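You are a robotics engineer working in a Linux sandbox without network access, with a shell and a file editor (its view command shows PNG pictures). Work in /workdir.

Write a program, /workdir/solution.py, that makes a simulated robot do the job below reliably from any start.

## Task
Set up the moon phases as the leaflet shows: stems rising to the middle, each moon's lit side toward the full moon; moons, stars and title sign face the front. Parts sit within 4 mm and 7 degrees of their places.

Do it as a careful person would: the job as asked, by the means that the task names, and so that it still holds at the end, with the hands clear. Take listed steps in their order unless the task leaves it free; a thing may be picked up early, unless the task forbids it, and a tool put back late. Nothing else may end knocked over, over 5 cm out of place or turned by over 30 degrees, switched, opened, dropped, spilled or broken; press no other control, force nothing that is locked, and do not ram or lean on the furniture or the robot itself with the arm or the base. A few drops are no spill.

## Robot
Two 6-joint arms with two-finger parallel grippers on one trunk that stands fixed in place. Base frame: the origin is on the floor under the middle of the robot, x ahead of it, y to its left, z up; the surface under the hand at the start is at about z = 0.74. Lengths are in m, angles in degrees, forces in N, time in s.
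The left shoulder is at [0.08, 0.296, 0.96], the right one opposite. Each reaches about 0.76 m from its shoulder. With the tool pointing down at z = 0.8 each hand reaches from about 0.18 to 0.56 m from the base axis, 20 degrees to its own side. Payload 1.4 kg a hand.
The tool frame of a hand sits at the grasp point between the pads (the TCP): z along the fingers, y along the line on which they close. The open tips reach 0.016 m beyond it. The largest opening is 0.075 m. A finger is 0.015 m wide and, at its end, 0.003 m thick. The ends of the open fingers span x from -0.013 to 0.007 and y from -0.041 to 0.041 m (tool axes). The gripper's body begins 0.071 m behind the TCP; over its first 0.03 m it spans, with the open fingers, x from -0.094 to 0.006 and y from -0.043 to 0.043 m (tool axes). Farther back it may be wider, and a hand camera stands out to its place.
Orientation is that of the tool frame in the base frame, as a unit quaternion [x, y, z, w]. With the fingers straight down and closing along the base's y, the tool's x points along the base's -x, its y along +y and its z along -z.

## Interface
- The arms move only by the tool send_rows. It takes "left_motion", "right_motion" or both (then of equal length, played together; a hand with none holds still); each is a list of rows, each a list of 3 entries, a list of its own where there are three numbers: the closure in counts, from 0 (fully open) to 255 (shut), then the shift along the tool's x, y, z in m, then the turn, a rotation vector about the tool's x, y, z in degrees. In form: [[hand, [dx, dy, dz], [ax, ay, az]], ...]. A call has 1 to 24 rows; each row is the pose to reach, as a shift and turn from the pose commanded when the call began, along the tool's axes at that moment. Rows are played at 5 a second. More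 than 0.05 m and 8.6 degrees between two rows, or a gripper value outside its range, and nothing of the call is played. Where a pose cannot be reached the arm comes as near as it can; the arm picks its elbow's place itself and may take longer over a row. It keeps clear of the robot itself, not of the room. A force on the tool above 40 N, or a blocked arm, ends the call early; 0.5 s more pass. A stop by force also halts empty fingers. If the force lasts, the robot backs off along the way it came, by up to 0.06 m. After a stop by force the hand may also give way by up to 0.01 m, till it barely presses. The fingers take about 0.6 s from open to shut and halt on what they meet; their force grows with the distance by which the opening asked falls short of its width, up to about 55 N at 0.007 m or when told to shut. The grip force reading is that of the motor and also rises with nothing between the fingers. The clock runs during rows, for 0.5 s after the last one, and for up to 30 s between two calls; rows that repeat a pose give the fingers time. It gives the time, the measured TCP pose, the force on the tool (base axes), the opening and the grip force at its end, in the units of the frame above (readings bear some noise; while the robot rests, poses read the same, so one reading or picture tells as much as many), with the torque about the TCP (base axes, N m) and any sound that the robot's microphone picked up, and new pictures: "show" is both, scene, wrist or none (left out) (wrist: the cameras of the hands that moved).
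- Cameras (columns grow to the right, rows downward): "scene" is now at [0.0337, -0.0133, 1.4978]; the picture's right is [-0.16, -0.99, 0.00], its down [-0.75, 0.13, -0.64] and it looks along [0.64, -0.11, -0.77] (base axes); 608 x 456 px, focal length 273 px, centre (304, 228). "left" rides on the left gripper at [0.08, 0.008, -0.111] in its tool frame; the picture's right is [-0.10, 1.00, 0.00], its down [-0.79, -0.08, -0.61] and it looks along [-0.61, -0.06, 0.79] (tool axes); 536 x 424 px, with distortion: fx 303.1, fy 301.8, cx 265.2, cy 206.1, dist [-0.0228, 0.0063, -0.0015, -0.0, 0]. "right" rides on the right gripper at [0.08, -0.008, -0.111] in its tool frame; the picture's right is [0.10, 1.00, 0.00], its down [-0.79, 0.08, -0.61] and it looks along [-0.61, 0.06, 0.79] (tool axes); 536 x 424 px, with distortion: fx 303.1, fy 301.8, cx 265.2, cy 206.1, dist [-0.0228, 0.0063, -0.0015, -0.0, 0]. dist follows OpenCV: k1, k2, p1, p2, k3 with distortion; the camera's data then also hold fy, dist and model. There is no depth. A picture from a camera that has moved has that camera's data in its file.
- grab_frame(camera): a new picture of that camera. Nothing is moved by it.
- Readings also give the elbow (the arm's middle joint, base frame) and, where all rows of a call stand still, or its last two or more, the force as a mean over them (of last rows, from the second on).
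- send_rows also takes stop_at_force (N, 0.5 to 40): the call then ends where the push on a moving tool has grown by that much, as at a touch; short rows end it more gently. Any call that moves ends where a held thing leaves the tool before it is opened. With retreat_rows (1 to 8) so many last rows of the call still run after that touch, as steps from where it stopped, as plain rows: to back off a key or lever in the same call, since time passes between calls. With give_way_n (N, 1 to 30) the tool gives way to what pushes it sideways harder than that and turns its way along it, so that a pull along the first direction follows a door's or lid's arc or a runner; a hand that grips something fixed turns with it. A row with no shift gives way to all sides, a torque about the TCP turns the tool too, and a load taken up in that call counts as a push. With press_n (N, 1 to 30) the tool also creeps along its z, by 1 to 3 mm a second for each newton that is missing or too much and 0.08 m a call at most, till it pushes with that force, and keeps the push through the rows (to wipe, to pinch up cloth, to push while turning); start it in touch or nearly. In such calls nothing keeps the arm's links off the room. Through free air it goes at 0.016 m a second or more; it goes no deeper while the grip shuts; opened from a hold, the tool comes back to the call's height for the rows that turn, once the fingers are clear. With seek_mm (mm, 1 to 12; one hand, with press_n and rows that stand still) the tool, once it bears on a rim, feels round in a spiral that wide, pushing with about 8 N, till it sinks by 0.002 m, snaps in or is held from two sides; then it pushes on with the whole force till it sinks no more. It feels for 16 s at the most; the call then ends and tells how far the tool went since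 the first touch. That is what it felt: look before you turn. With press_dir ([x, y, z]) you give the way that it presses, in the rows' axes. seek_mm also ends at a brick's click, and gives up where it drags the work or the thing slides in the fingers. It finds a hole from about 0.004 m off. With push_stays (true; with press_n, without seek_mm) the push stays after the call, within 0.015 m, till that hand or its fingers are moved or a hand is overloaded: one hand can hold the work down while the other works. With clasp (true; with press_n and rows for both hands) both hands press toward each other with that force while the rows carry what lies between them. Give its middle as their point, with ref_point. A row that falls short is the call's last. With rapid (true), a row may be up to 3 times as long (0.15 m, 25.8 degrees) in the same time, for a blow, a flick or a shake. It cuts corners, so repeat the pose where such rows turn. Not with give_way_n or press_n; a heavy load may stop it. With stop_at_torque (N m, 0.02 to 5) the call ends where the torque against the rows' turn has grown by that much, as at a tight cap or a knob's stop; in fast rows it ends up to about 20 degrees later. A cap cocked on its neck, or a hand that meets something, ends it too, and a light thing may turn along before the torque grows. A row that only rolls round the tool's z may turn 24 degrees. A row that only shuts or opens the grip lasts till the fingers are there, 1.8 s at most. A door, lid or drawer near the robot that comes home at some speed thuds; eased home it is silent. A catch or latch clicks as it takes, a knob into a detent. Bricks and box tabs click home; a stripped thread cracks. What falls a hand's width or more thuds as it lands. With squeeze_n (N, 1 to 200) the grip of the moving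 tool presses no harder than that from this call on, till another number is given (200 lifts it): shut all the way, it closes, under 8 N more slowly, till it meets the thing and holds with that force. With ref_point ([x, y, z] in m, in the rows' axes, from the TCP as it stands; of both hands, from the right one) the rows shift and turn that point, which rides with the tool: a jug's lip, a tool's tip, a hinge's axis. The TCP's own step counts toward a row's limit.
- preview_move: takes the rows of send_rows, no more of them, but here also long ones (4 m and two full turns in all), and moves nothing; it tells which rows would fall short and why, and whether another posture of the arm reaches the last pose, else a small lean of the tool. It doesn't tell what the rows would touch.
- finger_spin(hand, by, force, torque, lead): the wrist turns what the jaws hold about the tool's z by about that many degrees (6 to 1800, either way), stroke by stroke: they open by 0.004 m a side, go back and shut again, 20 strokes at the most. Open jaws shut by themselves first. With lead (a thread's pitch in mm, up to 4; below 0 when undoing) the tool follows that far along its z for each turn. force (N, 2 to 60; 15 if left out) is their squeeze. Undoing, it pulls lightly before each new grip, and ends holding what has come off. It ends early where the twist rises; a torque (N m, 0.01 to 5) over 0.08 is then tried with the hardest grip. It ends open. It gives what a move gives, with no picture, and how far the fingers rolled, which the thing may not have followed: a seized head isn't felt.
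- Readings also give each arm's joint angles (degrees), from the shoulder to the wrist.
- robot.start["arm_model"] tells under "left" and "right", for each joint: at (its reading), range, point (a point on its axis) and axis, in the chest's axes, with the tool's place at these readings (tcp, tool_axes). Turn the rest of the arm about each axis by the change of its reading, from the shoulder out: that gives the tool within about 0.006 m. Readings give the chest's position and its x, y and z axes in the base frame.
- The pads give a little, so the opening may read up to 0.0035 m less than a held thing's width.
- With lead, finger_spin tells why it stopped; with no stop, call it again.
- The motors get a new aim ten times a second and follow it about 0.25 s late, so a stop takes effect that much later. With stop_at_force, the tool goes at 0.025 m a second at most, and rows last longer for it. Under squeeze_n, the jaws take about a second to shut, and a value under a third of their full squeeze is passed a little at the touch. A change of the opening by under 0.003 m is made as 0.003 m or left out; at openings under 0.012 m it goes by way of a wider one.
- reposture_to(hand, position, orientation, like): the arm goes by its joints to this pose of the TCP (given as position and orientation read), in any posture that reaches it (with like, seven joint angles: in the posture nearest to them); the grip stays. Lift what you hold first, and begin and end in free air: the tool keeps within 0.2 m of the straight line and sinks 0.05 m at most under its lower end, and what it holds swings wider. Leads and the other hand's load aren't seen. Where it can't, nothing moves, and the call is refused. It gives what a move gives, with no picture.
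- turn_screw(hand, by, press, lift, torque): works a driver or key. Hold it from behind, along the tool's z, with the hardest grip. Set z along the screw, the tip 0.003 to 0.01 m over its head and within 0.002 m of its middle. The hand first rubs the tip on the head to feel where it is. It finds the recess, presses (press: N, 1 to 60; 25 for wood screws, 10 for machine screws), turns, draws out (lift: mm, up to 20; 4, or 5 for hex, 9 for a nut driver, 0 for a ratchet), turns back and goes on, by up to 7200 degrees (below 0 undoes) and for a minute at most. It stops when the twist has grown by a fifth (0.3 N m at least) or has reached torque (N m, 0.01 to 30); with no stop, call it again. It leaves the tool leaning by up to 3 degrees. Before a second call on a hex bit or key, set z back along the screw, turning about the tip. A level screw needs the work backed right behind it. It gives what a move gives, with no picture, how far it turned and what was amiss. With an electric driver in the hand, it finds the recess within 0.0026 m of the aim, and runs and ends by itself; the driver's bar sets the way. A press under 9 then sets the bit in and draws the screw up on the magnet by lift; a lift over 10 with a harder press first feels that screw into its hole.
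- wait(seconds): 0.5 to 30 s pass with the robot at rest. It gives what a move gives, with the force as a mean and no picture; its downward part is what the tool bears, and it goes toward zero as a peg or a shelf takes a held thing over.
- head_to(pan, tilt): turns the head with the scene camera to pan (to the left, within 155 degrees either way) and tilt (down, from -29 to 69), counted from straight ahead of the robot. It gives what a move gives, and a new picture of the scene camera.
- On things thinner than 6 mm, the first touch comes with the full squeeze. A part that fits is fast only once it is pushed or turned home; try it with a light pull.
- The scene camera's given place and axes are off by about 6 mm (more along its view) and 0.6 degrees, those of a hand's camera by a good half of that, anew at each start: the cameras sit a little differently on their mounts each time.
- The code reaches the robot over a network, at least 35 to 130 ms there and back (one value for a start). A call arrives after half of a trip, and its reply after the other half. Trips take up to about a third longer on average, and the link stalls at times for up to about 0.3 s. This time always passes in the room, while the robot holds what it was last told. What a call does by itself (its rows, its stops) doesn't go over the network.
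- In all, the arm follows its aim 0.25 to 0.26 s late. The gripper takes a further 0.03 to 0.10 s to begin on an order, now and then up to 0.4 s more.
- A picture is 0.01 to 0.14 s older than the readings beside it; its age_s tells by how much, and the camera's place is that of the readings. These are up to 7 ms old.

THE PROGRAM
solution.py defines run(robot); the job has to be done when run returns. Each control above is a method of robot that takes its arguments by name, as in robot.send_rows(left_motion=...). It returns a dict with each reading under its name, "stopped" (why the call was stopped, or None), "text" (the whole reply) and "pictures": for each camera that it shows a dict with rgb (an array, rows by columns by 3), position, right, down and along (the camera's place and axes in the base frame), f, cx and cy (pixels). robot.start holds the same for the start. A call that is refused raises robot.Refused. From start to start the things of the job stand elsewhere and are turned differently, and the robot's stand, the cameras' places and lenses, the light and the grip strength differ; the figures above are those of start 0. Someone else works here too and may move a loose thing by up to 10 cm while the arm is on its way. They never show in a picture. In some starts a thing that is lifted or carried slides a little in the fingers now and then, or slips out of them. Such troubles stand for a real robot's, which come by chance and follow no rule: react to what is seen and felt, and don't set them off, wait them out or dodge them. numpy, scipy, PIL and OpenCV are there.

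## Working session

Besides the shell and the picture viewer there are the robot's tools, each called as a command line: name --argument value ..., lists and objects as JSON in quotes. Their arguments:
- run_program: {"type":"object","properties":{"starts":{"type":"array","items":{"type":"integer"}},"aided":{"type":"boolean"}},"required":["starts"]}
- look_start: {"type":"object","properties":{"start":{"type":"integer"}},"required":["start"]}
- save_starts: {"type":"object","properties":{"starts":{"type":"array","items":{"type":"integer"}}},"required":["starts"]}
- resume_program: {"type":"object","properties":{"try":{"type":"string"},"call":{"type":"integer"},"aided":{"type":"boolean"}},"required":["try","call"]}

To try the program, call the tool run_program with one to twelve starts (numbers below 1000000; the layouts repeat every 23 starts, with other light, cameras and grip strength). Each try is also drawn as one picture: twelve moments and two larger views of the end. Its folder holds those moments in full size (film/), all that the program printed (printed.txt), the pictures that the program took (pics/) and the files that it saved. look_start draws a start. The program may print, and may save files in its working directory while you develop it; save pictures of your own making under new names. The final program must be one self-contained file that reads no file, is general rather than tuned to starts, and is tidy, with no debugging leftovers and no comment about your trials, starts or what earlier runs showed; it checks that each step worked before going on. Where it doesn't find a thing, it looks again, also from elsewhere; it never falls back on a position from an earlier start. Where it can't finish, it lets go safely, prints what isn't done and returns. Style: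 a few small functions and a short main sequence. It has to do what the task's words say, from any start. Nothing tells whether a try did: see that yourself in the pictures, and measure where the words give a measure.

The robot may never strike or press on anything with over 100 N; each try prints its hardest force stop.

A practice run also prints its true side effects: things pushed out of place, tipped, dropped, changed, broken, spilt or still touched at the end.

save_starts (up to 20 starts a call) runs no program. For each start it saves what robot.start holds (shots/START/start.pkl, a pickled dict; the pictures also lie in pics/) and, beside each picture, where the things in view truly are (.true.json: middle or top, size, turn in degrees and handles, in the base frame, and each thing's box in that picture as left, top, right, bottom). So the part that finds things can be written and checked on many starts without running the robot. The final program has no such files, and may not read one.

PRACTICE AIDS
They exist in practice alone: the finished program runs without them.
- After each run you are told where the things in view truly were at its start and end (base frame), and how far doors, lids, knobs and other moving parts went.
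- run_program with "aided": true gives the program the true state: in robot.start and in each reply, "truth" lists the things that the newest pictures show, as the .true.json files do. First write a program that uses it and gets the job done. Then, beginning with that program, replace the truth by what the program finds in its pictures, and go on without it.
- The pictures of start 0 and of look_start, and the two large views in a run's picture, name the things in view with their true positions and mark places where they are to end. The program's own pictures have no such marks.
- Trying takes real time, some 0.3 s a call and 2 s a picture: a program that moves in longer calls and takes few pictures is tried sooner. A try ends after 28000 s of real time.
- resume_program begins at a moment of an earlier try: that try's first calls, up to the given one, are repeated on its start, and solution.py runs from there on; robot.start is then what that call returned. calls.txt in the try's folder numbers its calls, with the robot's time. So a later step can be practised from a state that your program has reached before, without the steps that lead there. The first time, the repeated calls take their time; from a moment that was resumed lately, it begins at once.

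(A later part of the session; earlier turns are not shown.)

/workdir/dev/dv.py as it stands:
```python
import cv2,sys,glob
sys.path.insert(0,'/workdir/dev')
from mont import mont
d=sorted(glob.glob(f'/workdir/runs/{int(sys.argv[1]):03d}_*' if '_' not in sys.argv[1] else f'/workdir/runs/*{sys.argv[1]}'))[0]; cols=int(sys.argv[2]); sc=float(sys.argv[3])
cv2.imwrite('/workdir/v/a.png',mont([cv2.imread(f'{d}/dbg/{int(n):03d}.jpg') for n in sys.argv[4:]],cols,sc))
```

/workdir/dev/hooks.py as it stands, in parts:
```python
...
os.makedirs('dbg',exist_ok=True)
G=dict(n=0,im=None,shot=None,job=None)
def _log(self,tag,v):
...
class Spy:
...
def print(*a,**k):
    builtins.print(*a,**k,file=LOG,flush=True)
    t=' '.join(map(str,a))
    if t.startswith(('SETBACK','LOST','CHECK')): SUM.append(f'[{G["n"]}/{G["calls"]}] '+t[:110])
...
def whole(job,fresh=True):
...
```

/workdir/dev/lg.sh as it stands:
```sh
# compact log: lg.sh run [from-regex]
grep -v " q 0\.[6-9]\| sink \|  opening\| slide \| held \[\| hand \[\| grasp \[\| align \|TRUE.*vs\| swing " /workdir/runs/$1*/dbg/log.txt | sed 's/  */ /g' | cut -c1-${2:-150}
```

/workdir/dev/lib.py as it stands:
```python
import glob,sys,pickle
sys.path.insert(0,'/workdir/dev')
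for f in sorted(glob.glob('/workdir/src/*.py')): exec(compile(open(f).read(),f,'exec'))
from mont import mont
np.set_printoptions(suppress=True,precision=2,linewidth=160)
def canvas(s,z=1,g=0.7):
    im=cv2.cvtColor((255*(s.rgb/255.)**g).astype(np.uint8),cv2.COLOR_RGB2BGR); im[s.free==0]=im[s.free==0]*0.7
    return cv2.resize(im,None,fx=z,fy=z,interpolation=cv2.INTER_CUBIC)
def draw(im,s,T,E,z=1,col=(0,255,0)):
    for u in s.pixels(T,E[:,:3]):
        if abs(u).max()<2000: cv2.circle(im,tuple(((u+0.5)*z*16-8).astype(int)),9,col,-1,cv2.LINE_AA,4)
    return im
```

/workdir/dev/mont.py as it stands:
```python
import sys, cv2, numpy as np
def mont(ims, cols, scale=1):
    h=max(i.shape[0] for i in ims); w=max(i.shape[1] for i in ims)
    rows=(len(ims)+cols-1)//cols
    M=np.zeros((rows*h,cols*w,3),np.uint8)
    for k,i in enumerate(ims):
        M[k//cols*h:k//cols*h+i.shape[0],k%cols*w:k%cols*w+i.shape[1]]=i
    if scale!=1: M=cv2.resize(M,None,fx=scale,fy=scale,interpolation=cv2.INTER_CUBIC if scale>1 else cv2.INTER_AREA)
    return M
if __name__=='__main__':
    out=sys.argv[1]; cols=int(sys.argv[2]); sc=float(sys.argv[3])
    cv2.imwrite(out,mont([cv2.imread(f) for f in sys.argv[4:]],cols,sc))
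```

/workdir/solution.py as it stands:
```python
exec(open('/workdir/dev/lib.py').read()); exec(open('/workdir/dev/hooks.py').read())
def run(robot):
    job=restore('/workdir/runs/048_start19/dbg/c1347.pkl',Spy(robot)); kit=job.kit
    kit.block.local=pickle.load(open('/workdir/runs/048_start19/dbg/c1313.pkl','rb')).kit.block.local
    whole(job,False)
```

```bash
cd /workdir; cat /tmp/bash_jobs.1000/8af808980b2c/stdout; grep "^!" /tmp/dry.txt | cut -c1-140 | head -40
```

```text
50
== 0 stand [0.42 0.01] -72 gain 10.6 grasps 22 rows 2471 t 65
== 2 stand [ 0.43 -0.03] -75 gain 2.6 grasps 22 rows 2541 t 73
== 4 stand [0.43 0.07] -73 gain 7.1 grasps 21 rows 2361 t 68
== 6 stand [0.42 0.01] -74 gain 18.1 grasps 23 rows 2560 t 67
== 8 stand [ 0.34 -0.06] -89 gain 202.8 grasps 23 rows 2640 t 93
== 10 stand [ 0.45 -0.05] -95 gain 6.3 grasps 23 rows 2648 t 61
== 12 stand [ 0.45 -0.04] -86 gain 224.4 grasps 22 rows 2568 t 57
== 14 stand [0.45 0.03] -81 gain 13.2 grasps 22 rows 2531 t 58
== 16 stand [ 0.37 -0.04] -91 gain 191.7 grasps 23 rows 2610 t 69
== 18 stand [0.41 0.05] -72 gain 9.7 grasps 24 rows 2577 t 68
== 20 stand [ 0.36 -0.01] -92 gain 88.7 grasps 22 rows 2536 t 72
== 22 stand [0.43 0.05] -74 gain 13.7 grasps 19 rows 2108 t 57
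== 1 stand [0.42 0.03] -76 gain 27.6 grasps 22 rows 2463 t 76
== 3 stand [0.42 0.04] -68 gain 28.3 grasps 23 rows 2626 t 69
== 5 stand [ 0.41 -0.02] -77 gain 53.2 grasps 22 rows 2531 t 70
== 7 stand [ 0.34 -0.06] -91 gain 45.4 grasps 24 rows 2683 t 92
== 9 stand [ 0.35 -0.01] -90 gain 18.9 grasps 23 rows 2572 t 83
== 11 stand [0.42 0.01] -70 gain 5.3 grasps 24 rows 2661 t 74
== 13 stand [0.34 0.  ] -89 gain 221.6 grasps 22 rows 2534 t 83
== 15 stand [ 0.4  -0.04] -87 gain 210.1 grasps 21 rows 2452 t 61
== 17 stand [0.3  0.02] -91 gain 10.0 grasps 21 rows 2575 t 103
== 19 stand [ 0.34 -0.09] -90 gain 82.7 grasps 22 rows 2587 t 88
== 21 stand [0.4 0. ] -75 gain 8.3 grasps 22 rows 2497 t 67
! watch title sign left angle 141 dist 0.35 blind 0.7 clear 0.033 ease 29
! watch crescent moon right angle 13 dist 0.34 blind 0.0 clear 0.029 ease 40
! watch crescent moon right angle 29 dist 0.35 blind 0.6 clear 0.031 ease 33
! watch star left angle 174 dist 0.34 blind 0.0 clear 0.030 ease 24
! watch title sign left angle 160 dist 0.31 blind 0.4 clear 0.033 ease 17
! transfer star -0.195 r 0.03 tilt 20 merit -0.26 ease [12.  7.] clear [16.  0.] blind 0.1 yaw 60
! watch title sign right angle 149 dist 0.30 blind 0.6 clear 0.027 ease 16
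! watch title sign left angle 153 dist 0.27 blind 0.3 clear 0.033 ease 13
! transfer star -0.195 r 0.008 tilt 40 merit -0.51 ease [20.  6.] clear [12. -0.] blind 0.0 yaw 110
! watch title sign left angle 160 dist 0.35 blind 0.4 clear 0.033 ease 17
! watch title sign left angle 177 dist 0.35 blind 0.9 clear 0.031 ease 35
! watch crescent moon right angle 154 dist 0.34 blind 0.0 clear 0.031 ease 38
! watch title sign left angle 161 dist 0.31 blind 0.5 clear 0.033 ease 14
! watch title sign left angle 151 dist 0.35 blind 0.8 clear 0.032 ease 33
! watch title sign left angle 159 dist 0.35 blind 0.4 clear 0.034 ease 15
! watch title sign left angle 161 dist 0.31 blind 0.5 clear 0.035 ease 21
! transfer star -0.195 r 0.03 tilt 30 merit -0.30 ease [32.  7.] clear [14.  1.] blind 0.0 yaw 110
! watch star left angle 165 dist 0.35 blind 0.0 clear 0.039 ease 31
! watch title sign left angle 161 dist 0.31 blind 0.5 clear 0.038 ease 26
! watch crescent moon right angle 154 dist 0.34 blind 0.0 clear 0.031 ease 40
! watch star left angle 165 dist 0.35 blind 0.0 clear 0.026 ease 24
! watch title sign left angle 160 dist 0.31 blind 0.4 clear 0.030 ease 13
! watch title sign left angle 159 dist 0.35 blind 0.4 clear 0.039 ease 16
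```

```bash
cd /workdir && grep "^==\|transfer\|tight" /tmp/dry.txt | grep -B1 "transfer\|tight" | cut -c1-150; grep -h -A3 "^PART .* star" runs/048_start*/dbg/log.txt runs/035*/dbg/log.txt | grep "^star" | cut -c1-120
```

```text
== 8 stand [ 0.34 -0.06] -89 gain 202.8 grasps 23 rows 2640 t 93
   tight way left -0.007 clear 0.004 at 0.1 arms 0.033 fix in travel
--
== 16 stand [ 0.37 -0.04] -91 gain 191.7 grasps 23 rows 2610 t 69
! transfer star -0.195 r 0.03 tilt 20 merit -0.26 ease [12.  7.] clear [16.  0.] blind 0.1 yaw 60
--
== 22 stand [0.43 0.05] -74 gain 13.7 grasps 19 rows 2108 t 57
! transfer star -0.195 r 0.008 tilt 40 merit -0.51 ease [20.  6.] clear [12. -0.] blind 0.0 yaw 110
--
== 3 stand [0.42 0.04] -68 gain 28.3 grasps 23 rows 2626 t 69
   tight way right -0.007 clear 0.005 at 0.5 arms 0.079 fix in travel
--
== 11 stand [0.42 0.01] -70 gain 5.3 grasps 24 rows 2661 t 74
   tight way right -0.008 clear 0.005 at 0.2 arms 0.068 fix in travel
--
== 17 stand [0.3  0.02] -91 gain 10.0 grasps 21 rows 2575 t 103
! transfer star -0.195 r 0.03 tilt 30 merit -0.30 ease [32.  7.] clear [14.  1.] blind 0.0 yaw 110
--
== 21 stand [0.4 0. ] -75 gain 8.3 grasps 22 rows 2497 t 67
   tight way right -0.007 clear 0.001 at 0.2 arms 0.081 fix in travel
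star right 0.008 tilt 40 [ 0.   -0.    0.05] 0 -0.20171242739456308
star right 0.03 tilt 15 [-0.   -0.    0.05] 0 0.9939834550767171
star right 0.008 tilt 15 [-0.    0.    0.05] 0 0.08832173549687815
star right 0.008 tilt 0 [-0.    0.    0.05] 0 1.296573608442646
star right 0.03 tilt 35 [-0.   -0.    0.05] 0 -0.5679547835372034
star right 0.008 tilt 40 [ 0.   -0.    0.05] 0 1.3437573691651061
```

```bash
cd /workdir && cat > dev/sol_drops.py <<'EOF'
exec(open('/workdir/dev/lib.py').read()); exec(open('/workdir/dev/hooks.py').read())
def run(robot):
    rng=np.random.default_rng(int(abs(robot.start['left_position'][0])*1e4)+SEED)
    G['drop']={int(i):round(float(rng.uniform(0.05,0.95)),2) for i in (rng.integers(0,7),rng.integers(7,14),rng.integers(14,17))}
    print('SETBACK drops',G['drop'])
    G['job']=Job(Spy(robot)); whole(G['job'])
SEED=0
EOF
cp dev/sol_drops.py solution.py
```

```text
(no output)
```

run_program --starts '[21,3,12,22]' --aided true

```text
start 21: the program crashed; ended at 0 s after 0 calls; force stops 0; side effects: none; picture: runs/058_start21/film.png
truly, at the start (base frame, m): slate stand middle [0.5, -0.028, 0.753], turned -90.0 degrees; shortest stem middle [0.393, -0.394, 0.769], turned 98.0 degrees; crescent moon middle [0.479, 0.263, 0.783], turned -84.0 degrees; short stem middle [0.449, -0.33, 0.78], turned 98.0 degrees; half moon middle [0.592, 0.331, 0.783], turned 96.0 degrees; tall stem middle [0.529, -0.43, 0.791], turned 98.0 degrees; gibbous moon middle [0.411, 0.326, 0.783], turned -84.0 degrees; tallest stem middle [0.521, -0.375, 0.802], turned 98.0 degrees; full moon middle [0.537, 0.33, 0.783], turned -121.0 degrees; tall stem middle [0.465, -0.439, 0.791], turned 98.0 degrees; gibbous moon middle [0.539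, 0.26, 0.783], turned 96.0 degrees; short stem middle [0.513, -0.321, 0.78], turned 98.0 degrees; half moon middle [0.402, 0.26, 0.783], turned 23.0 degrees; shortest stem middle [0.385, -0.34, 0.769], turned 98.0 degrees; crescent moon middle [0.47, 0.342, 0.783], turned -84.0 degrees; star pin middle [0.4, -0.448, 0.772], turned -82.0 degrees
truly, at the end (base frame, m): slate stand middle [0.5, -0.028, 0.753], turned -90.0 degrees; shortest stem middle [0.393, -0.394, 0.769], turned 98.0 degrees; crescent moon middle [0.479, 0.263, 0.783], turned -84.0 degrees; short stem middle [0.449, -0.33, 0.78], turned 98.0 degrees; half moon middle [0.592, 0.331, 0.783], turned 96.0 degrees; tall stem middle [0.529, -0.43, 0.791], turned 98.0 degrees; gibbous moon middle [0.411, 0.326, 0.783], turned -84.0 degrees; tallest stem middle [0.521, -0.375, 0.802], turned 98.0 degrees; full moon middle [0.537, 0.33, 0.783], turned -121.0 degrees; tall stem middle [0.465, -0.439, 0.791], turned 98.0 degrees; gibbous moon middle [0.539, 0.26, 0.783], turned 96.0 degrees; short stem middle [0.513, -0.321, 0.78], turned 98.0 degrees; half moon middle [0.402, 0.26, 0.783], turned 23.0 degrees; shortest stem middle [0.385, -0.34, 0.769], turned 98.0 degrees; crescent moon middle [0.47, 0.342, 0.783], turned -84.0 degrees; star pin middle [0.4, -0.448, 0.772], turned -82.0 degrees
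Traceback (most recent call last):
  File "solution.py", line 5, in run
    print('SETBACK drops',G['drop'])
    ~~~~~^^^^^^^^^^^^^^^^^^^^^^^^^^^
  File "<string>", line 79, in print
KeyError: 'calls'

start 3: the program crashed; ended at 0 s after 0 calls; force stops 0; side effects: none; picture: runs/058_start3/film.png
truly, at the start (base frame, m): slate stand middle [0.558, -0.003, 0.753], turned -78.0 degrees; shortest stem middle [0.542, -0.321, 0.769], turned 61.0 degrees; crescent moon middle [0.391, 0.325, 0.783], turned -113.0 degrees; short stem middle [0.626, -0.305, 0.78], turned 61.0 degrees; half moon middle [0.523, 0.328, 0.783], turned 67.0 degrees; tall stem middle [0.628, -0.433, 0.791], turned 61.0 degrees; gibbous moon middle [0.363, 0.413, 0.783], turned -113.0 degrees; tallest stem middle [0.656, -0.385, 0.802], turned 61.0 degrees; full moon middle [0.474, 0.365, 0.783], turned -113.0 degrees; tall stem middle [0.572, -0.401, 0.791], turned 61.0 degrees; gibbous moon middle [0.442, 0.292, 0.783], turned 67.0 degrees; short stem middle [0.683, -0.337, 0.78], turned 61.0 degrees; half moon middle [0.332, 0.339, 0.783], turned 67.0 degrees; shortest stem middle [0.569, -0.273, 0.769], turned 61.0 degrees; crescent moon middle [0.422, 0.398, 0.783], turned -113.0 degrees; star pin middle [0.515, -0.369, 0.772], turned -119.0 degrees
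truly, at the end (base frame, m): slate stand middle [0.558, -0.003, 0.753], turned -78.0 degrees; shortest stem middle [0.542, -0.321, 0.769], turned 61.0 degrees; crescent moon middle [0.391, 0.325, 0.783], turned -113.0 degrees; short stem middle [0.626, -0.305, 0.78], turned 61.0 degrees; half moon middle [0.523, 0.328, 0.783], turned 67.0 degrees; tall stem middle [0.628, -0.433, 0.791], turned 61.0 degrees; gibbous moon middle [0.363, 0.413, 0.783], turned -113.0 degrees; tallest stem middle [0.656, -0.385, 0.802], turned 61.0 degrees; full moon middle [0.474, 0.365, 0.783], turned -113.0 degrees; tall stem middle [0.572, -0.401, 0.791], turned 61.0 degrees; gibbous moon middle [0.442, 0.292, 0.783], turned 67.0 degrees; short stem middle [0.683, -0.337, 0.78], turned 61.0 degrees; half moon middle [0.332, 0.339, 0.783], turned 67.0 degrees; shortest stem middle [0.569, -0.273, 0.769], turned 61.0 degrees; crescent moon middle [0.422, 0.398, 0.783], turned -113.0 degrees; star pin middle [0.515, -0.369, 0.772], turned -119.0 degrees
Traceback (most recent call last):
  File "solution.py", line 5, in run
    print('SETBACK drops',G['drop'])
    ~~~~~^^^^^^^^^^^^^^^^^^^^^^^^^^^
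  File "<string>", line 79, in print
KeyError: 'calls'

start 12: the program crashed; ended at 0 s after 0 calls; force stops 0; side effects: none; picture: runs/058_start12/film.png
truly, at the start (base frame, m): slate stand middle [0.565, -0.044, 0.753], turned 89.0 degrees; shortest stem middle [0.361, -0.404, 0.769], turned 100.0 degrees; crescent moon middle [0.329, 0.261, 0.783], turned -87.0 degrees; short stem middle [0.415, -0.338, 0.78], turned 100.0 degrees; half moon middle [0.446, 0.322, 0.783], turned 93.0 degrees; tall stem middle [0.499, -0.435, 0.791], turned 100.0 degrees; gibbous moon middle [0.265, 0.328, 0.783], turned -87.0 degrees; tallest stem middle [0.489, -0.381, 0.802], turned 100.0 degrees; full moon middle [0.385, 0.334, 0.783], turned -87.0 degrees; tall stem middle [0.435, -0.447, 0.791], turned 100.0 degrees; gibbous moon middle [0.389, 0.254, 0.783], turned 93.0 degrees; short stem middle [0.479, -0.327, 0.78], turned 100.0 degrees; half moon middle [0.269, 0.248, 0.783], turned 93.0 degrees; shortest stem middle [0.351, -0.35, 0.769], turned 100.0 degrees; crescent moon middle [0.325, 0.341, 0.783], turned -87.0 degrees; star pin middle [0.371, -0.458, 0.772], turned -80.0 degrees
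truly, at the end (base frame, m): slate stand middle [0.565, -0.044, 0.753], turned 89.0 degrees; shortest stem middle [0.361, -0.404, 0.769], turned 100.0 degrees; crescent moon middle [0.329, 0.261, 0.783], turned -87.0 degrees; short stem middle [0.415, -0.338, 0.78], turned 100.0 degrees; half moon middle [0.446, 0.322, 0.783], turned 93.0 degrees; tall stem middle [0.499, -0.435, 0.791], turned 100.0 degrees; gibbous moon middle [0.265, 0.328, 0.783], turned -87.0 degrees; tallest stem middle [0.489, -0.381, 0.802], turned 100.0 degrees; full moon middle [0.385, 0.334, 0.783], turned -87.0 degrees; tall stem middle [0.435, -0.447, 0.791], turned 100.0 degrees; gibbous moon middle [0.389, 0.254, 0.783], turned 93.0 degrees; short stem middle [0.479, -0.327, 0.78], turned 100.0 degrees; half moon middle [0.269, 0.248, 0.783], turned 93.0 degrees; shortest stem middle [0.351, -0.35, 0.769], turned 100.0 degrees; crescent moon middle [0.325, 0.341, 0.783], turned -87.0 degrees; star pin middle [0.371, -0.458, 0.772], turned -80.0 degrees
Traceback (most recent call last):
  File "solution.py", line 5, in run
    print('SETBACK drops',G['drop'])
    ~~~~~^^^^^^^^^^^^^^^^^^^^^^^^^^^
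  File "<string>", line 79, in print
KeyError: 'calls'

start 22: the program crashed; ended at 0 s after 0 calls; force stops 0; side effects: none; picture: runs/058_start22/film.png
truly, at the start (base frame, m): slate stand middle [0.508, 0.054, 0.753], turned -84.0 degrees; shortest stem middle [0.404, -0.282, 0.769], turned 99.0 degrees; crescent moon middle [0.526, 0.338, 0.783], turned -82.0 degrees; short stem middle [0.459, -0.217, 0.78], turned 99.0 degrees; tall stem middle [0.541, -0.315, 0.791], turned 99.0 degrees; gibbous moon middle [0.448, 0.391, 0.783], turned 174.0 degrees; tallest stem middle [0.532, -0.261, 0.802], turned 99.0 degrees; tall stem middle [0.477, -0.326, 0.791], turned 99.0 degrees; gibbous moon middle [0.587, 0.336, 0.783], turned 98.0 degrees; short stem middle [0.524, -0.207, 0.78], turned 99.0 degrees; half moon middle [0.468, 0.32, 0.783], turned 98.0 degrees; shortest stem middle [0.395, -0.227, 0.769], turned 99.0 degrees; crescent moon middle [0.515, 0.417, 0.783], turned -82.0 degrees; star pin middle [0.413, -0.336, 0.772], turned -81.0 degrees; star pin middle [0.468, -0.271, 0.772], turned -81.0 degrees; title sign middle [0.349, 0.028, 0.76], turned -87.0 degrees
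truly, at the end (base frame, m): slate stand middle [0.508, 0.054, 0.753], turned -84.0 degrees; shortest stem middle [0.404, -0.282, 0.769], turned 99.0 degrees; crescent moon middle [0.526, 0.338, 0.783], turned -82.0 degrees; short stem middle [0.459, -0.217, 0.78], turned 99.0 degrees; tall stem middle [0.541, -0.315, 0.791], turned 99.0 degrees; gibbous moon middle [0.448, 0.391, 0.783], turned 174.0 degrees; tallest stem middle [0.532, -0.261, 0.802], turned 99.0 degrees; tall stem middle [0.477, -0.326, 0.791], turned 99.0 degrees; gibbous moon middle [0.587, 0.336, 0.783], turned 98.0 degrees; short stem middle [0.524, -0.207, 0.78], turned 99.0 degrees; half moon middle [0.468, 0.32, 0.783], turned 98.0 degrees; shortest stem middle [0.395, -0.227, 0.769], turned 99.0 degrees; crescent moon middle [0.515, 0.417, 0.783], turned -82.0 degrees; star pin middle [0.413, -0.336, 0.772], turned -81.0 degrees; star pin middle [0.468, -0.271, 0.772], turned -81.0 degrees; title sign middle [0.349, 0.028, 0.76], turned -87.0 degrees
Traceback (most recent call last):
  File "solution.py", line 5, in run
    print('SETBACK drops',G['drop'])
    ~~~~~^^^^^^^^^^^^^^^^^^^^^^^^^^^
  File "<string>", line 79, in print
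KeyError: 'calls'
```

```bash
cd /workdir && sed -i "s/^G=dict(n=0,/G=dict(calls=0,n=0,/" dev/hooks.py && cp dev/sol_drops.py solution.py && grep -n "^G=dict" dev/hooks.py
```

```text
3:G=dict(calls=0,n=0,im=None,shot=None,job=None)
```

run_program --starts '[21,3,12,22]' --aided true

```text
start 21: the program ran to its end; ended at 1572 s after 1143 calls; force stops 0; side effects: none; picture: runs/059_start21/film.png
truly, at the start (base frame, m): slate stand middle [0.5, -0.028, 0.753], turned -90.0 degrees; shortest stem middle [0.393, -0.394, 0.769], turned 98.0 degrees; crescent moon middle [0.479, 0.263, 0.783], turned -84.0 degrees; short stem middle [0.449, -0.33, 0.78], turned 98.0 degrees; half moon middle [0.592, 0.331, 0.783], turned 96.0 degrees; tall stem middle [0.529, -0.43, 0.791], turned 98.0 degrees; gibbous moon middle [0.411, 0.326, 0.783], turned -84.0 degrees; tallest stem middle [0.521, -0.375, 0.802], turned 98.0 degrees; full moon middle [0.537, 0.33, 0.783], turned -121.0 degrees; tall stem middle [0.465, -0.439, 0.791], turned 98.0 degrees; gibbous moon middle [0.539, 0.26, 0.783], turned 96.0 degrees; short stem middle [0.513, -0.321, 0.78], turned 98.0 degrees; half moon middle [0.402, 0.26, 0.783], turned 23.0 degrees; shortest stem middle [0.385, -0.34, 0.769], turned 98.0 degrees; crescent moon middle [0.47, 0.342, 0.783], turned -84.0 degrees; star pin middle [0.4, -0.448, 0.772], turned -82.0 degrees
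truly, at the end (base frame, m): slate stand middle [0.391, -0.008, 0.753], turned -72.0 degrees; shortest stem middle [0.446, -0.148, 0.773], turned 126.0 degrees; crescent moon middle [0.445, -0.147, 0.815], turned 106.0 degrees; short stem middle [0.431, -0.1, 0.784], turned 134.0 degrees; half moon middle [0.431, -0.099, 0.837], turned 107.0 degrees; gibbous moon middle [0.386, 0.043, 0.858], turned -72.0 degrees; tallest stem middle [0.401, -0.005, 0.806], turned 148.0 degrees; full moon middle [0.401, -0.005, 0.88], turned -73.0 degrees; gibbous moon middle [0.415, -0.051, 0.859], turned 107.0 degrees; half moon middle [0.371, 0.088, 0.837], turned -72.0 degrees; crescent moon middle [0.357, 0.136, 0.815], turned -72.0 degrees; star pin middle [0.46, -0.191, 0.776], turned -72.0 degrees; star pin middle [0.342, 0.181, 0.776], turned -72.0 degrees; title sign middle [0.37, -0.015, 0.772], turned -72.0 degrees; stem rack middle [0.459, -0.384, 0.749], turned -82.0 degrees; slotted block middle [0.344, -0.165, 0.747], turned -71.0 degrees
truly, parts that move: lounge door handle turns from 0 (shut) to 40 (open) degrees: -0 at the start, -0 to -0 on the way, -0 at the end; lounge door latch bolt slides from 0 (shut) to 12 (open) mm: -0 at the start, -0 to -0 on the way, -0 at the end
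[0/0] SETBACK drops {4: 0.72, 12: 0.17, 14: 0.88}
[71/233] SETBACK dev drop of 72 mm stem from [345.  45. 962.]
[228/751] SETBACK dev drop of crescent moon from [490. 229. 791.]
[272/918] SETBACK dev drop of star from [349. 167. 883.]
[338/1141] CHECK ['72 mm stem 1.4mm yaw 0 tilt 180', 'gibbous moon 1.8mm yaw -1 tilt 3', 'half moon 1.1mm yaw -1 tilt 3',

start 3: the program ran to its end; ended at 1889 s after 1297 calls; force stops 0; side effects: none; picture: runs/059_start3/film.png
truly, at the start (base frame, m): slate stand middle [0.558, -0.003, 0.753], turned -78.0 degrees; shortest stem middle [0.542, -0.321, 0.769], turned 61.0 degrees; crescent moon middle [0.391, 0.325, 0.783], turned -113.0 degrees; short stem middle [0.626, -0.305, 0.78], turned 61.0 degrees; half moon middle [0.523, 0.328, 0.783], turned 67.0 degrees; tall stem middle [0.628, -0.433, 0.791], turned 61.0 degrees; gibbous moon middle [0.363, 0.413, 0.783], turned -113.0 degrees; tallest stem middle [0.656, -0.385, 0.802], turned 61.0 degrees; full moon middle [0.474, 0.365, 0.783], turned -113.0 degrees; tall stem middle [0.572, -0.401, 0.791], turned 61.0 degrees; gibbous moon middle [0.442, 0.292, 0.783], turned 67.0 degrees; short stem middle [0.683, -0.337, 0.78], turned 61.0 degrees; half moon middle [0.332, 0.339, 0.783], turned 67.0 degrees; shortest stem middle [0.569, -0.273, 0.769], turned 61.0 degrees; crescent moon middle [0.422, 0.398, 0.783], turned -113.0 degrees; star pin middle [0.515, -0.369, 0.772], turned -119.0 degrees
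truly, at the end (base frame, m): slate stand middle [0.331, 0.001, 0.753], turned -92.0 degrees; crescent moon middle [0.336, -0.147, 0.815], turned 86.0 degrees; half moon middle [0.338, -0.097, 0.837], turned 88.0 degrees; gibbous moon middle [0.342, 0.05, 0.859], turned -92.0 degrees; tallest stem middle [0.341, 0.001, 0.806], turned -89.0 degrees; full moon middle [0.341, 0.001, 0.88], turned -91.0 degrees; gibbous moon middle [0.339, -0.049, 0.858], turned 88.0 degrees; half moon middle [0.344, 0.099, 0.837], turned -91.0 degrees; crescent moon middle [0.345, 0.149, 0.815], turned -92.0 degrees; star pin middle [0.335, -0.194, 0.776], turned -93.0 degrees; star pin middle [0.347, 0.196, 0.776], turned -92.0 degrees; title sign middle [0.31, 0.002, 0.772], turned -92.0 degrees; moon rack middle [0.43, 0.344, 0.752], turned -113.0 degrees; slotted block middle [0.405, -0.149, 0.747], turned -59.0 degrees
[0/0] SETBACK drops {0: 0.43, 12: 0.26, 14: 0.56}
[16/81] SETBACK dev drop of 116 mm stem from [ 603. -219.  864.]
[242/823] SETBACK dev drop of crescent moon from [430. 247. 848.]
[292/1000] SETBACK dev drop of star from [493.  46. 871.]
[371/1295] CHECK ['116 mm stem 0.3mm yaw 0 tilt 180', 'gibbous moon 1.0mm yaw 0 tilt 3', 'half moon 2.3mm yaw 0 tilt 3',

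start 12: the program ran to its end; ended at 3176 s after 2199 calls; force stops 1, the hardest at 40 N; side effects: none; picture: runs/059_start12/film.png
truly, at the start (base frame, m): slate stand middle [0.565, -0.044, 0.753], turned 89.0 degrees; shortest stem middle [0.361, -0.404, 0.769], turned 100.0 degrees; crescent moon middle [0.329, 0.261, 0.783], turned -87.0 degrees; short stem middle [0.415, -0.338, 0.78], turned 100.0 degrees; half moon middle [0.446, 0.322, 0.783], turned 93.0 degrees; tall stem middle [0.499, -0.435, 0.791], turned 100.0 degrees; gibbous moon middle [0.265, 0.328, 0.783], turned -87.0 degrees; tallest stem middle [0.489, -0.381, 0.802], turned 100.0 degrees; full moon middle [0.385, 0.334, 0.783], turned -87.0 degrees; tall stem middle [0.435, -0.447, 0.791], turned 100.0 degrees; gibbous moon middle [0.389, 0.254, 0.783], turned 93.0 degrees; short stem middle [0.479, -0.327, 0.78], turned 100.0 degrees; half moon middle [0.269, 0.248, 0.783], turned 93.0 degrees; shortest stem middle [0.351, -0.35, 0.769], turned 100.0 degrees; crescent moon middle [0.325, 0.341, 0.783], turned -87.0 degrees; star pin middle [0.371, -0.458, 0.772], turned -80.0 degrees
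truly, at the end (base frame, m): slate stand middle [0.434, -0.033, 0.753], turned -79.0 degrees; shortest stem middle [0.473, -0.178, 0.773], turned 112.0 degrees; crescent moon middle [0.473, -0.176, 0.815], turned 100.0 degrees; short stem middle [0.463, -0.13, 0.784], turned -98.0 degrees; half moon middle [0.439, -0.05, 0.772], turned 22.0 degrees; tall stem middle [0.434, 0.017, 0.795], turned 153.0 degrees; gibbous moon middle [0.454, -0.079, 0.859], turned 103.0 degrees; tallest stem middle [0.443, -0.032, 0.806], turned 141.0 degrees; full moon middle [0.443, -0.031, 0.88], turned 102.0 degrees; tall stem middle [0.454, -0.08, 0.795], turned 130.0 degrees; gibbous moon middle [0.434, 0.017, 0.858], turned -80.0 degrees; half moon middle [0.423, 0.064, 0.837], turned -78.0 degrees; shortest stem middle [0.414, 0.115, 0.773], turned 101.0 degrees; crescent moon middle [0.414, 0.113, 0.815], turned -78.0 degrees; star pin middle [0.482, -0.223, 0.776], turned -79.0 degrees; star pin middle [0.405, 0.16, 0.776], turned -79.0 degrees
truly, parts that move: lounge door latch bolt slides from 0 (shut) to 12 (open) mm: -0 at the start, -0 to -0 on the way, -0 at the end
[407/1503] SETBACK the stand is not where it was
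[408/1529] SETBACK the stand is not where it was
[433/1648] SETBACK left arm: stopped in row 8 (left hand): the force on the tool passed its limit at 40 N (the readings a
[446/1731] SETBACK the title sign is stuck
[456/1788] SETBACK the stand is not where it was
[470/1862] SETBACK no grip takes the fallen half moon
[480/1901] SETBACK no grip takes the fallen half moon
[509/2010] SETBACK left arm: stopped in row 8 (left hand): the arm was blocked (hand on something outside); the commanded
[522/2083] SETBACK no grip takes the fallen half moon
[530/2169] SETBACK no grip takes the fallen half moon
[534/2197] CHECK ['72 mm stem 0.8mm yaw 0 tilt 180', 'gibbous moon 1.3mm yaw 2 tilt 4', 'half moon 105.2mm yaw -79 tilt 9
[534/2199] LOST undone ['half moon']

start 22: the program ran to its end; ended at 2600 s after 1767 calls; force stops 0; side effects: none; picture: runs/059_start22/film.png
truly, at the start (base frame, m): slate stand middle [0.508, 0.054, 0.753], turned -84.0 degrees; shortest stem middle [0.404, -0.282, 0.769], turned 99.0 degrees; crescent moon middle [0.526, 0.338, 0.783], turned -82.0 degrees; short stem middle [0.459, -0.217, 0.78], turned 99.0 degrees; tall stem middle [0.541, -0.315, 0.791], turned 99.0 degrees; gibbous moon middle [0.448, 0.391, 0.783], turned 174.0 degrees; tallest stem middle [0.532, -0.261, 0.802], turned 99.0 degrees; tall stem middle [0.477, -0.326, 0.791], turned 99.0 degrees; gibbous moon middle [0.587, 0.336, 0.783], turned 98.0 degrees; short stem middle [0.524, -0.207, 0.78], turned 99.0 degrees; half moon middle [0.468, 0.32, 0.783], turned 98.0 degrees; shortest stem middle [0.395, -0.227, 0.769], turned 99.0 degrees; crescent moon middle [0.515, 0.417, 0.783], turned -82.0 degrees; star pin middle [0.413, -0.336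, 0.772], turned -81.0 degrees; star pin middle [0.468, -0.271, 0.772], turned -81.0 degrees; title sign middle [0.349, 0.028, 0.76], turned -87.0 degrees
truly, at the end (base frame, m): slate stand middle [0.434, 0.059, 0.753], turned -73.0 degrees; shortest stem middle [0.488, -0.081, 0.773], turned 86.0 degrees; crescent moon middle [0.399, 0.203, 0.815], turned -71.0 degrees; half moon middle [0.414, 0.156, 0.837], turned -72.0 degrees; tall stem middle [0.429, 0.11, 0.795], turned 159.0 degrees; gibbous moon middle [0.428, 0.108, 0.859], turned -73.0 degrees; tallest stem middle [0.443, 0.062, 0.806], turned 147.0 degrees; full moon middle [0.444, 0.062, 0.88], turned -73.0 degrees; tall stem middle [0.458, 0.014, 0.795], turned 168.0 degrees; gibbous moon middle [0.458, 0.015, 0.858], turned 107.0 degrees; short stem middle [0.414, 0.157, 0.784], turned 76.0 degrees; half moon middle [0.473, -0.032, 0.837], turned 106.0 degrees; shortest stem middle [0.399, 0.205, 0.773], turned 103.0 degrees; crescent moon middle [0.487, -0.079, 0.815], turned 106.0 degrees; star pin middle [0.501, -0.124, 0.776], turned -73.0 degrees; star pin middle [0.386, 0.249, 0.776], turned 107.0 degrees
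truly, parts that move: lounge door handle turns from 0 (shut) to 40 (open) degrees: -0 at the start, -0 to -0 on the way, -0 at the end
[329/1101] SETBACK the star is not where it was
[339/1143] SETBACK the star is not where it was
[349/1185] SETBACK the star is not where it was
[359/1223] SETBACK the star is not where it was
[369/1277] SETBACK the star is not where it was
[379/1323] SETBACK the star is not where it was
[399/1405] SETBACK lit side wrong half moon
[399/1405] SETBACK lit side wrong crescent moon
[441/1536] SETBACK the star is not where it was
[459/1622] SETBACK (unseen in align)
[481/1700] SETBACK lit side wrong crescent moon
[498/1765] CHECK ['gibbous moon 2.0mm yaw 0 tilt 4', 'half moon 1.7mm yaw -1 tilt 3', 'half moon 1.6mm yaw 1 tilt 4', 'cr
```

```bash
cd /workdir; bash dev/lg.sh 059_start22 150 | sed -n '/dev drop of star/,$p' | grep -v "new spot\|merits\|final\|in hand\| slot \|flat" | head -130
```

```text
SETBACK dev drop of star from [ 377. -272. 798.]
PART 1072 15 star
 found star 0.7133162638862726 [ 514.05 -286.07 754.77] 90.54572935231009
 at rest [ 510.41 -286.13 763.55] 90.54572935231009
 TRUE star pin [ 528. -284. 762.] 90
drag star right [ 511.91 -286.13 782.55] [-25. 43.3 0. ] [-0. 0. -1.]
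 [327] r loose 0.77 3 [ 1.2 4.2 0.7 1. -0.8 -1.3]
 [328] r loose 0.82 [-0.6 0.1 -0. -0. -0. -0.1]
 [329] r loose 0.79 [ 0.5 0.1 1. -0.1 0. -0.1]
 [329] r dragged [12.5 34.2 -0.4 0.9 -2.3 -0.1]
SETBACK the star is not where it was
PART 1112 15 star
 found star 0.7570046100419822 [ 500.33 -254.95 758.98] 90.06603822212838
 at rest [ 498.98 -254.92 761.74] 90.02026773555076
 TRUE star pin [ 517. -254. 762.] 90
drag star right [ 500.28 -254.17 780.74] [-25. 43.3 0. ] [-0. 0. -1.]
 [337] r loose 0.72 3 [ 0.7 5. -1.3 0.2 0.6 0. ]
 [338] r loose 0.65 [-0.1 -0.1 0.4 -0. -0. -0. ]
 [339] r loose 0.59 [-0. -0.2 1. -0.1 -0.1 -0. ]
 [339] r dragged [-3.7 32.6 -3.5 2.9 -1.1 -0.2]
SETBACK the star is not where it was
PART 1154 15 star
 found star 0.717373579966871 [ 489.54 -229.98 758.59] 90.02899737549528
 at rest [ 488.1 -230.02 762. ] 89.97555246535414
 TRUE star pin [ 506. -229. 762.] 90
drag star right [ 489.6 -230.02 781. ] [-43.3 25. 0. ] [-0. 0. -1.]
 [347] r loose 0.68 3 [ 0.6 -1.3 -0.3 -0.3 0.1 0.4]
 [348] r loose 0.82 [-0.1 -0.4 1.5 0. -0.1 -0. ]
 [349] r loose 0.72 [ 1.1 0.2 -0.1 0. 0. -0. ]
 [349] r dragged [24.8 21.7 -1.5 0.5 -3.5 -0. ]
SETBACK the star is not where it was
PART 1194 15 star
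 found star 0.7269748123666099 [ 465.26 -213.1 760.18] 88.68328272643626
 at rest [ 464.72 -213.36 762.03] 90.00918943459581
 TRUE star pin [ 483. -211. 762.] 90
drag star right [ 465.47 -212.06 781.03] [-43.3 25. 0. ] [-0. 0. -1.]
 [357] r loose 0.73 3 [ 0.6 2.8 -0.2 1.5 -0.7 -0.2]
 [358] r loose 0.86 [-0.5 -0.1 1.4 0. -0. -0.1]
 [359] r loose 0.75 [-0.3 -0.2 0.4 -0. -0.1 -0.1]
 [359] r dragged [-0.9 44.5 9.9 0.8 0.1 0.2]
SETBACK the star is not where it was
PART 1234 15 star
 found star 0.6809077597703541 [ 449.89 -190.83 746.12] 88.42479167803434
 at rest [ 444.71 -191.7 758.1 ] 89.97398647112185
 TRUE star pin [ 471. -184. 744.] 90
retrieve star left True [-5.2 9. 14. ] [-0.43 -0.5 -0.75]
 [367] l loose 0.53 3 [ -1. -12. -3.4 1. -1.1 1.9]
 [368] l loose 0.63 [-1.2 -1. -0.1 0.2 -0.3 -0. ]
 [369] l loose 0.60 [-0. -1.1 0.1 0.1 -0. -0.1]
SETBACK the star is not where it was
 tight way left -0.002 clear 0.002 at 0.0 arms 0.251 stand in travel
PART 1291 15 star
 found star 0.6208713374187037 [ 436.05 -162.17 741.58] 89.97106892055645
 at rest [ 434.93 -162.69 743.77] 89.98440491063621
 TRUE star pin [ 465. -184. 744.] 90
drag star right [ 434.18 -161.39 762.77] [-50. 0. 0.] [-0. 0. -1.]
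 [374] r stand q 0.31 [ 0. 0. 0. -0. -0. -0.]
 [377] r loose 0.58 3 [ 0.6 -4.2 -0.5 0.4 0.3 0.4]
 [378] r loose 0.76 [-0. 0.7 0.3 -0.1 -0.2 -0.1]
 [379] r loose 0.78 [-0. 0.6 0.3 -0.1 -0.2 -0.1]
 [379] r dragged [-18.6 21.1 1.2 4.4 1.4 -0.2]
SETBACK the star is not where it was
PART 1335 16 title sign
title sign right 0.004 tilt 0 [-0.02 -0. 0.03] 0 0.8772603036819293
 place 0
 ends [-50.78 1.57 4.02 49.22 0.51 4.14]
 [395] r stands [-0.1 -0.1 2.1 0.4 0. -0.9]
 off 1.2232594905705343
 lit full moon 0.0 0.0
 lit gibbous moon 16.225800888511245 -48.92918349373653
 lit gibbous moon 41.88045128370951 -47.26820081420691
 lit half moon 73.3994883980388 -80.13421588096857
 lit half moon -80.97458914188255 69.74651464280791
SETBACK lit side wrong half moon
 lit crescent moon -25.55140875448094 14.126272478012922
SETBACK lit side wrong crescent moon
 lit crescent moon 145.84668230620602 100.27959873300267
PART 1405 8 gibbous moon
 twist gibbous moon right 0.009 tilt 35 [-0. 0. 0.06] -1.0265530521238588 -1.0265530521238588 0.7205260521643068
 [407] r stands [ 0.3 -0.3 0.5 -1.3 1.2 -1.1]
PART 1430 11 half moon
 twist half moon left 0.009 tilt 5 [ 0. -0. 0.06] 175.7377960058251 156.21137422740009 0.13113823109816652
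 [413] l stands [ 0.1 -0.5 -0.3 -0.3 0.1 -18.3]
 twist half moon left 0.009 tilt 20 [-0. 0. 0.06] 18.275165111462826 18.275165111462826 0.8013609276539301
 [420] l stands [ 1.3 0.1 0.2 0.1 0.1 -0.3]
PART 1470 12 crescent moon
 twist crescent moon right 0.009 tilt 15 [ 0. -0. 0.06] 175.41330478382565 -184.58669521617435 0.46978155181257225
 [423] r stand q 0.58 [ 0.6 -0.2 1.2 0. 0. -0.1]
 [426] r stand q 0.56 [-0.2 -1.5 -0.3 -0.3 0.2 -0.4]
 [427] r stands [ 0.4 -1.4 -0.1 -1.8 -0.3 0.7]
PART 1494 15 star
 found star 0.5284105936686198 [ 412.08 -159. 736.15] 93.02330675827656
 TRUE star pin [ 441. -179. 744.] 90
 found star 0.5644729841435814 [ 408.94 -159.59 743.57] 85.9175161965151
 at rest [ 408.88 -159.97 744.02] 89.97502238867928
 TRUE star pin [ 441. -179. 744.] 90
drag star right [ 409.63 -161.27 763.02] [-48.3 12.94 0. ] [-0. 0. -1.]
 [436] r stand q 0.17 [ 0. 0. 0. -0. -0. 0.]
 [439] r loose 0.55 3 [-1.9 -1. 3.1 -0.7 0.8 1.9]
 [440] r loose 0.74 [ 0.4 0.2 0.3 -0.1 0.2 -0. ]
 [441] r loose 0.71 [-0.4 -0.1 -0.1 0. 0. -0. ]
 [441] r dragged [ 26.9 -11.4 -0.6 -4.8 -1. 1. ]
SETBACK the star is not where it was
PART 1545 15 star
 found star 0.5505454009061033 [ 389.8 -144.34 741.42] 88.77102097305371
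 at rest [ 388.71 -145.2 744.17] 89.97624479377744
 TRUE star pin [ 423. -162. 744.] 90
retrieve star left True [ 1.8 -10.23 14. ] [-0.49 -0.17 -0.85]
 [446] l stand q 0.55 [ 4.2 1.1 -8.4 -1.5 -0.1 1.4]
 [449] l loose 0.36 3 [-14.8 -7.4 -2.9 -0.7 2.3 2. ]
 [450] l loose 0.34 [ 0.3 0.1 -0.1 0. 0.1 -0. ]
 [451] l loose 0.44 [ 0.5 -0.6 -0.3 -0.1 0.2 -0.1]
hand over [0.34 0. 1. ] 0 [-0. 4.24 49.24] 0.03 45.000000000000014
 [454] r loose 0.59 3 [ 9.3 7.1 12.7 -0.3 2.7 -1.4]
 [455] r loose 0.79 [ 0.2 0. -0.1 -0.1 -0.3 0. ]
 [456] r loose 0.75 [ 0.3 0.1 0.1 -0.1 -0.1 0. ]
 place -90
 tight way left -0.005 clear 0.027 at 1.9 arms 0.032 hand in travel
 [459] l stand q 0.59 [-1. -0.6 -0.4 0.1 -0.2 0. ]
SETBACK (unseen in align)
 [461] l stand q 0.58 [ 0.1 -0.1 0. 0. -0. 0. ]
 [463] l stand q 0.59 [ 0.1 -0.3 0.3 0. -0. -0.1]
 [465] l stand q 0.59 [ 0.3 -0.3 -0.1 -0. -0.1 -0. ]
 [467] l stand q 0.58 [ 0.2 -0.3 0.1 -0. -0. -0. ]
 [469] l stand q 0.59 [ 0.1 -0.1 0. 0. -0. -0. ]
 [469] r seated [ -0.1 -0.4 -17.3 0.6 -1.1 0.1]
 [471] r stands [ 0. 0.2 0.3 -0.5 0.4 -91.4]
 twist star right 0.008 tilt 50 [ 0. -0. 0.05] -88.59736140358382 91.40263859641618 0.32738721003007193
 tight way left -0.002 clear 0.028 at 1.1 arms 0.035 hand in travel
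 [475] r stand q 0.57 [ 0. -0.6 0.2 -0.2 -0. -0. ]
```

```bash
cd /workdir && bash dev/lg.sh 059_start22 150 | grep -v "new spot\|merits\|final\|in hand\| slot \|flat" > /tmp/l.txt; head -1 /tmp/l.txt; sed -n '/^PART .* 10 half/,/^PART .* 14 star/p' /tmp/l.txt | head -70; echo ...; sed -n '/\[475\]/,$p' /tmp/l.txt
```

```text
SETBACK drops {4: 0.27, 11: 0.54, 15: 0.36}
PART 630 10 half moon
half moon left 0.009 tilt 35 [ 0. -0. 0.06] 0 0.8730500783806094
 place 80
 [196] l stand q 0.54 [-2.7 -3.6 -4.7 -0.8 -0.7 0.8]
 [197] l stand q 0.50 [-0.1 -1.6 0.3 -0.7 -0. -0.2]
 [199] l stand q 0.59 [ 0.2 1.3 0.4 0. -0.1 0. ]
 [201] l stand q 0.59 [ 0.1 -0.2 0.1 -0.2 -0.3 -0.1]
 [203] l stand q 0.57 [-0.1 0.5 -0.5 0.2 0. 0. ]
 [204] l seated [ 0.3 0. -11.4 0.1 1.4 0.6]
 [205] l stand q 0.56 [ 2.1 1.1 -0.5 0.5 1. 0.2]
 [206] l stands [-1. -0.3 0. -1.1 1.8 78.6]
 twist half moon right 0.009 tilt 10 [ 0. -0. 0.06] -78.62319290602966 -78.62319290602966 0.7669162650761664
 [210] r stand q 0.57 [ 0.1 -0.2 0.1 0.1 -0.1 0.1]
 [211] r stand q 0.58 [-0.2 -0.1 0.5 -0. 0. 0. ]
 [214] r stands [ 0.5 0.7 -0.3 0.7 1.2 -2. ]
PART 699 11 half moon
half moon left 0.044 tilt 35 [-0. 0. 0.04] 0 0.9489830805663306
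 place 110
SETBACK dev drop of half moon from [532. 248. 823.]
PART 723 11 half moon
 found half moon 0.739775041433481 [455.83 276.85 750.42] 81.79601428233457
 at rest [454.5 276.8 753.66] 81.79601428233457
 TRUE half moon [470. 273. 751.] 83
retrieve half moon left True [ 1.54 -8.73 7.56] [-0.03 0.08 -1. ]
 [226] l loose 0.69 3 [-0.7 1.4 -1.2 -2.1 -1. -1.1]
 [227] l loose 0.79 [ 0.4 0. -0.6 0.1 -0.1 0.1]
 [228] l loose 0.81 [-0.3 0.1 -0.2 0.1 -0.1 0.1]
hand over [ 0.34 -0.06 1. ] 0 [-4.6 0. 57.86] 0.009 50.00000000000001
 [231] r loose 0.53 3 [ 0.4 6.8 1.5 1.6 -1.3 -3.2]
 [232] r loose 0.58 [-0.3 1.3 -0.4 -0.1 -0. 0.1]
 [233] r loose 0.53 [-0.1 0.4 -0. -0. -0. 0. ]
 place 100
 [242] r seated [ 0.5 -0.1 -11. -0. 0.8 -0.1]
 [244] r stands [ 0.1 -0.7 0.4 2.6 -1.6 99.9]
 twist half moon left 0.009 tilt 30 [-0. 0. 0.06] -99.93361096904621 -99.93361096904621 0.6220599949104363
 [250] l stands [-0.1 0.4 -0.4 0.2 -0.3 1.8]
PART 840 12 crescent moon
crescent moon left 0.009 tilt 40 [ 0. -0. 0.06] 0 0.6821419275841993
 place 70
 [255] l stand q 0.48 [-11.4 -2.6 -3.5 -1.5 -1.4 0.7]
 [256] l stand q 0.47 [-0.3 -0.3 0.3 -0.1 -0.1 -0. ]
 [258] l stand q 0.46 [ 1.2 2.6 -0.8 0.2 -0.3 0.5]
 [260] l stand q 0.46 [ 3.4 -0.3 -1.6 0.7 0.3 0.3]
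 [262] l stand q 0.47 [-0.2 0.2 -0.3 0.1 0.2 0.1]
 [264] l stand q 0.47 [-0.8 -0.5 0.5 -0. -0.6 -0.2]
 [265] l seated [ -0.4 1. -10.3 -0.4 1.5 0.1]
 [266] l stand q 0.53 [ 0.6 0.6 -1.9 0.2 -0.1 0. ]
 [267] l stands [-0.7 0.1 0.3 0.1 2.1 70.9]
 twist crescent moon right 0.009 tilt 5 [ 0. -0. 0.06] -70.94757721443193 -70.94757721443193 0.8428360253172978
 [269] r stand q 0.59 [-0.2 0.4 0.1 -0. 0. -0. ]
 [270] r stand q 0.57 [ 0.2 1.5 -0.2 0.2 0.1 -0. ]
 [271] r stand q 0.57 [-0.3 0.1 -0.1 0. -0.1 -0. ]
 [272] r stand q 0.58 [ 0.5 0.1 -0. -0. -0.1 0. ]
 [274] r stands [ 0.4 0.4 -0.3 0.4 0.7 -0.3]
PART 915 13 crescent moon
crescent moon left 0.009 tilt 20 [-0. 0. 0.06] 0 1.491886196663947
 place 0
 [292] l seated [ -0. 0.2 -11.2 -0.2 -0. -0.2]
 [294] l stands [-0.5 0.2 0.5 1. 1.8 1.3]
PART 971 14 star
...
 [475] r stand q 0.57 [ 0. -0.6 0.2 -0.2 -0. -0. ]
 [477] r stands [-0. -0.1 -0.3 -0.1 -0.7 1. ]
 off 1.1496605776033861
 lit full moon 0.0 0.0
 lit gibbous moon 47.436769706291 -58.90387707612092
 lit gibbous moon 36.17271741912866 -55.109952780980656
 lit half moon 85.42867368719826 -90.81328020842815
 lit half moon 86.89868402570536 -90.18993305441086
 lit crescent moon 111.20576774869019 165.17416982765525
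SETBACK lit side wrong crescent moon
 lit crescent moon 114.23131536558195 76.19084980915903
PART 1700 9 gibbous moon
 twist gibbous moon left 0.009 tilt 15 [-0. 0. 0.06] 3.592413787463954 3.592413787463954 0.8510084291250399
 [482] l stand q 0.59 [-1.2 -0.6 2.3 -0.2 -0. -0. ]
 [486] l stands [ 0.3 -0.1 -0.1 0.2 -1.1 -2.8]
PART 1714 12 crescent moon
 twist crescent moon right 0.009 tilt 5 [ 0. -0. 0.06] -178.9043915921393 -178.9043915921393 0.7228840093420674
 [494] r stands [ 0.1 -0.4 0.1 -0.9 -0.4 -1.5]
 off 1.1239868189764004
 lit full moon 0.0 0.0
 lit gibbous moon 29.410115621197605 -53.71189337165971
 lit gibbous moon 27.833169073657608 -56.50922529385454
 lit half moon 76.23913791383353 -83.3732168328397
 lit half moon 101.56716156181287 -87.14056884401602
 lit crescent moon 108.27489657971347 68.07876644586729
 lit crescent moon 149.2199263042042 98.39819298236485
CHECK ['gibbous moon 2.0mm yaw 0 tilt 4', 'half moon 1.7mm yaw -1 tilt 3', 'half moon 1.6mm yaw 1 tilt 4', 'crescent moon 2.6mm yaw -1 tilt 4', 'cresc
```

```bash
cd /workdir && grep -m12 -A1 "final" runs/059_start22/dbg/log.txt | cut -c1-130 | grep -v "^--" | tail -14; python dev/dv.py 059_start22 3 0.55 396 397 398 399 258 197
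```

```text
  [399] l final crescent moon [-0.4 -0.2 -0.2 -0.7 -0.8  4.6]
       TRUE crescent moon [-2.4  0.2  0.2] tilt 3 vs 1.1 off 1.0029207086949417
  [399] l final crescent moon [-0.4  0.7  0.   0.6  3.1 -1.7]
       TRUE crescent moon [-0.1 -1.4  0. ] tilt 4 vs 3.2 off 1.6442010043886417
  [399] l final star [ -0.1   0.2   0.2  -0.3  -0.3 179.7]
       TRUE star [424.9 -73.  -32.2] tilt 90 vs 0.3 off 0.26954116320125465
  [399] l final title sign [ 0.3 -0.2 -0.8  4.2 -0.1 -0.1]
        off 1.2232594905705343
  [481] l final full moon [-0.1  0.8  0.2  1.1  0.4 -0.4]
       TRUE full moon [-0.1  0.2 -1.2] tilt 0 vs 1.2 off 0.1883373897421726
  [481] l final gibbous moon [-0.3 -0.6  0.5 -1.4  0.4  1. ]
       TRUE gibbous moon [-1.   0.2 -1.5] tilt 0 vs 1.4 off 0.3110835740496339
  [481] l final gibbous moon [ 0.3  0.2  0.4  0.7  0.3 -3.6]
       TRUE gibbous moon [-0.9 -0.7 -1.4] tilt 0 vs 0.8 off 0.5009865560654424
```

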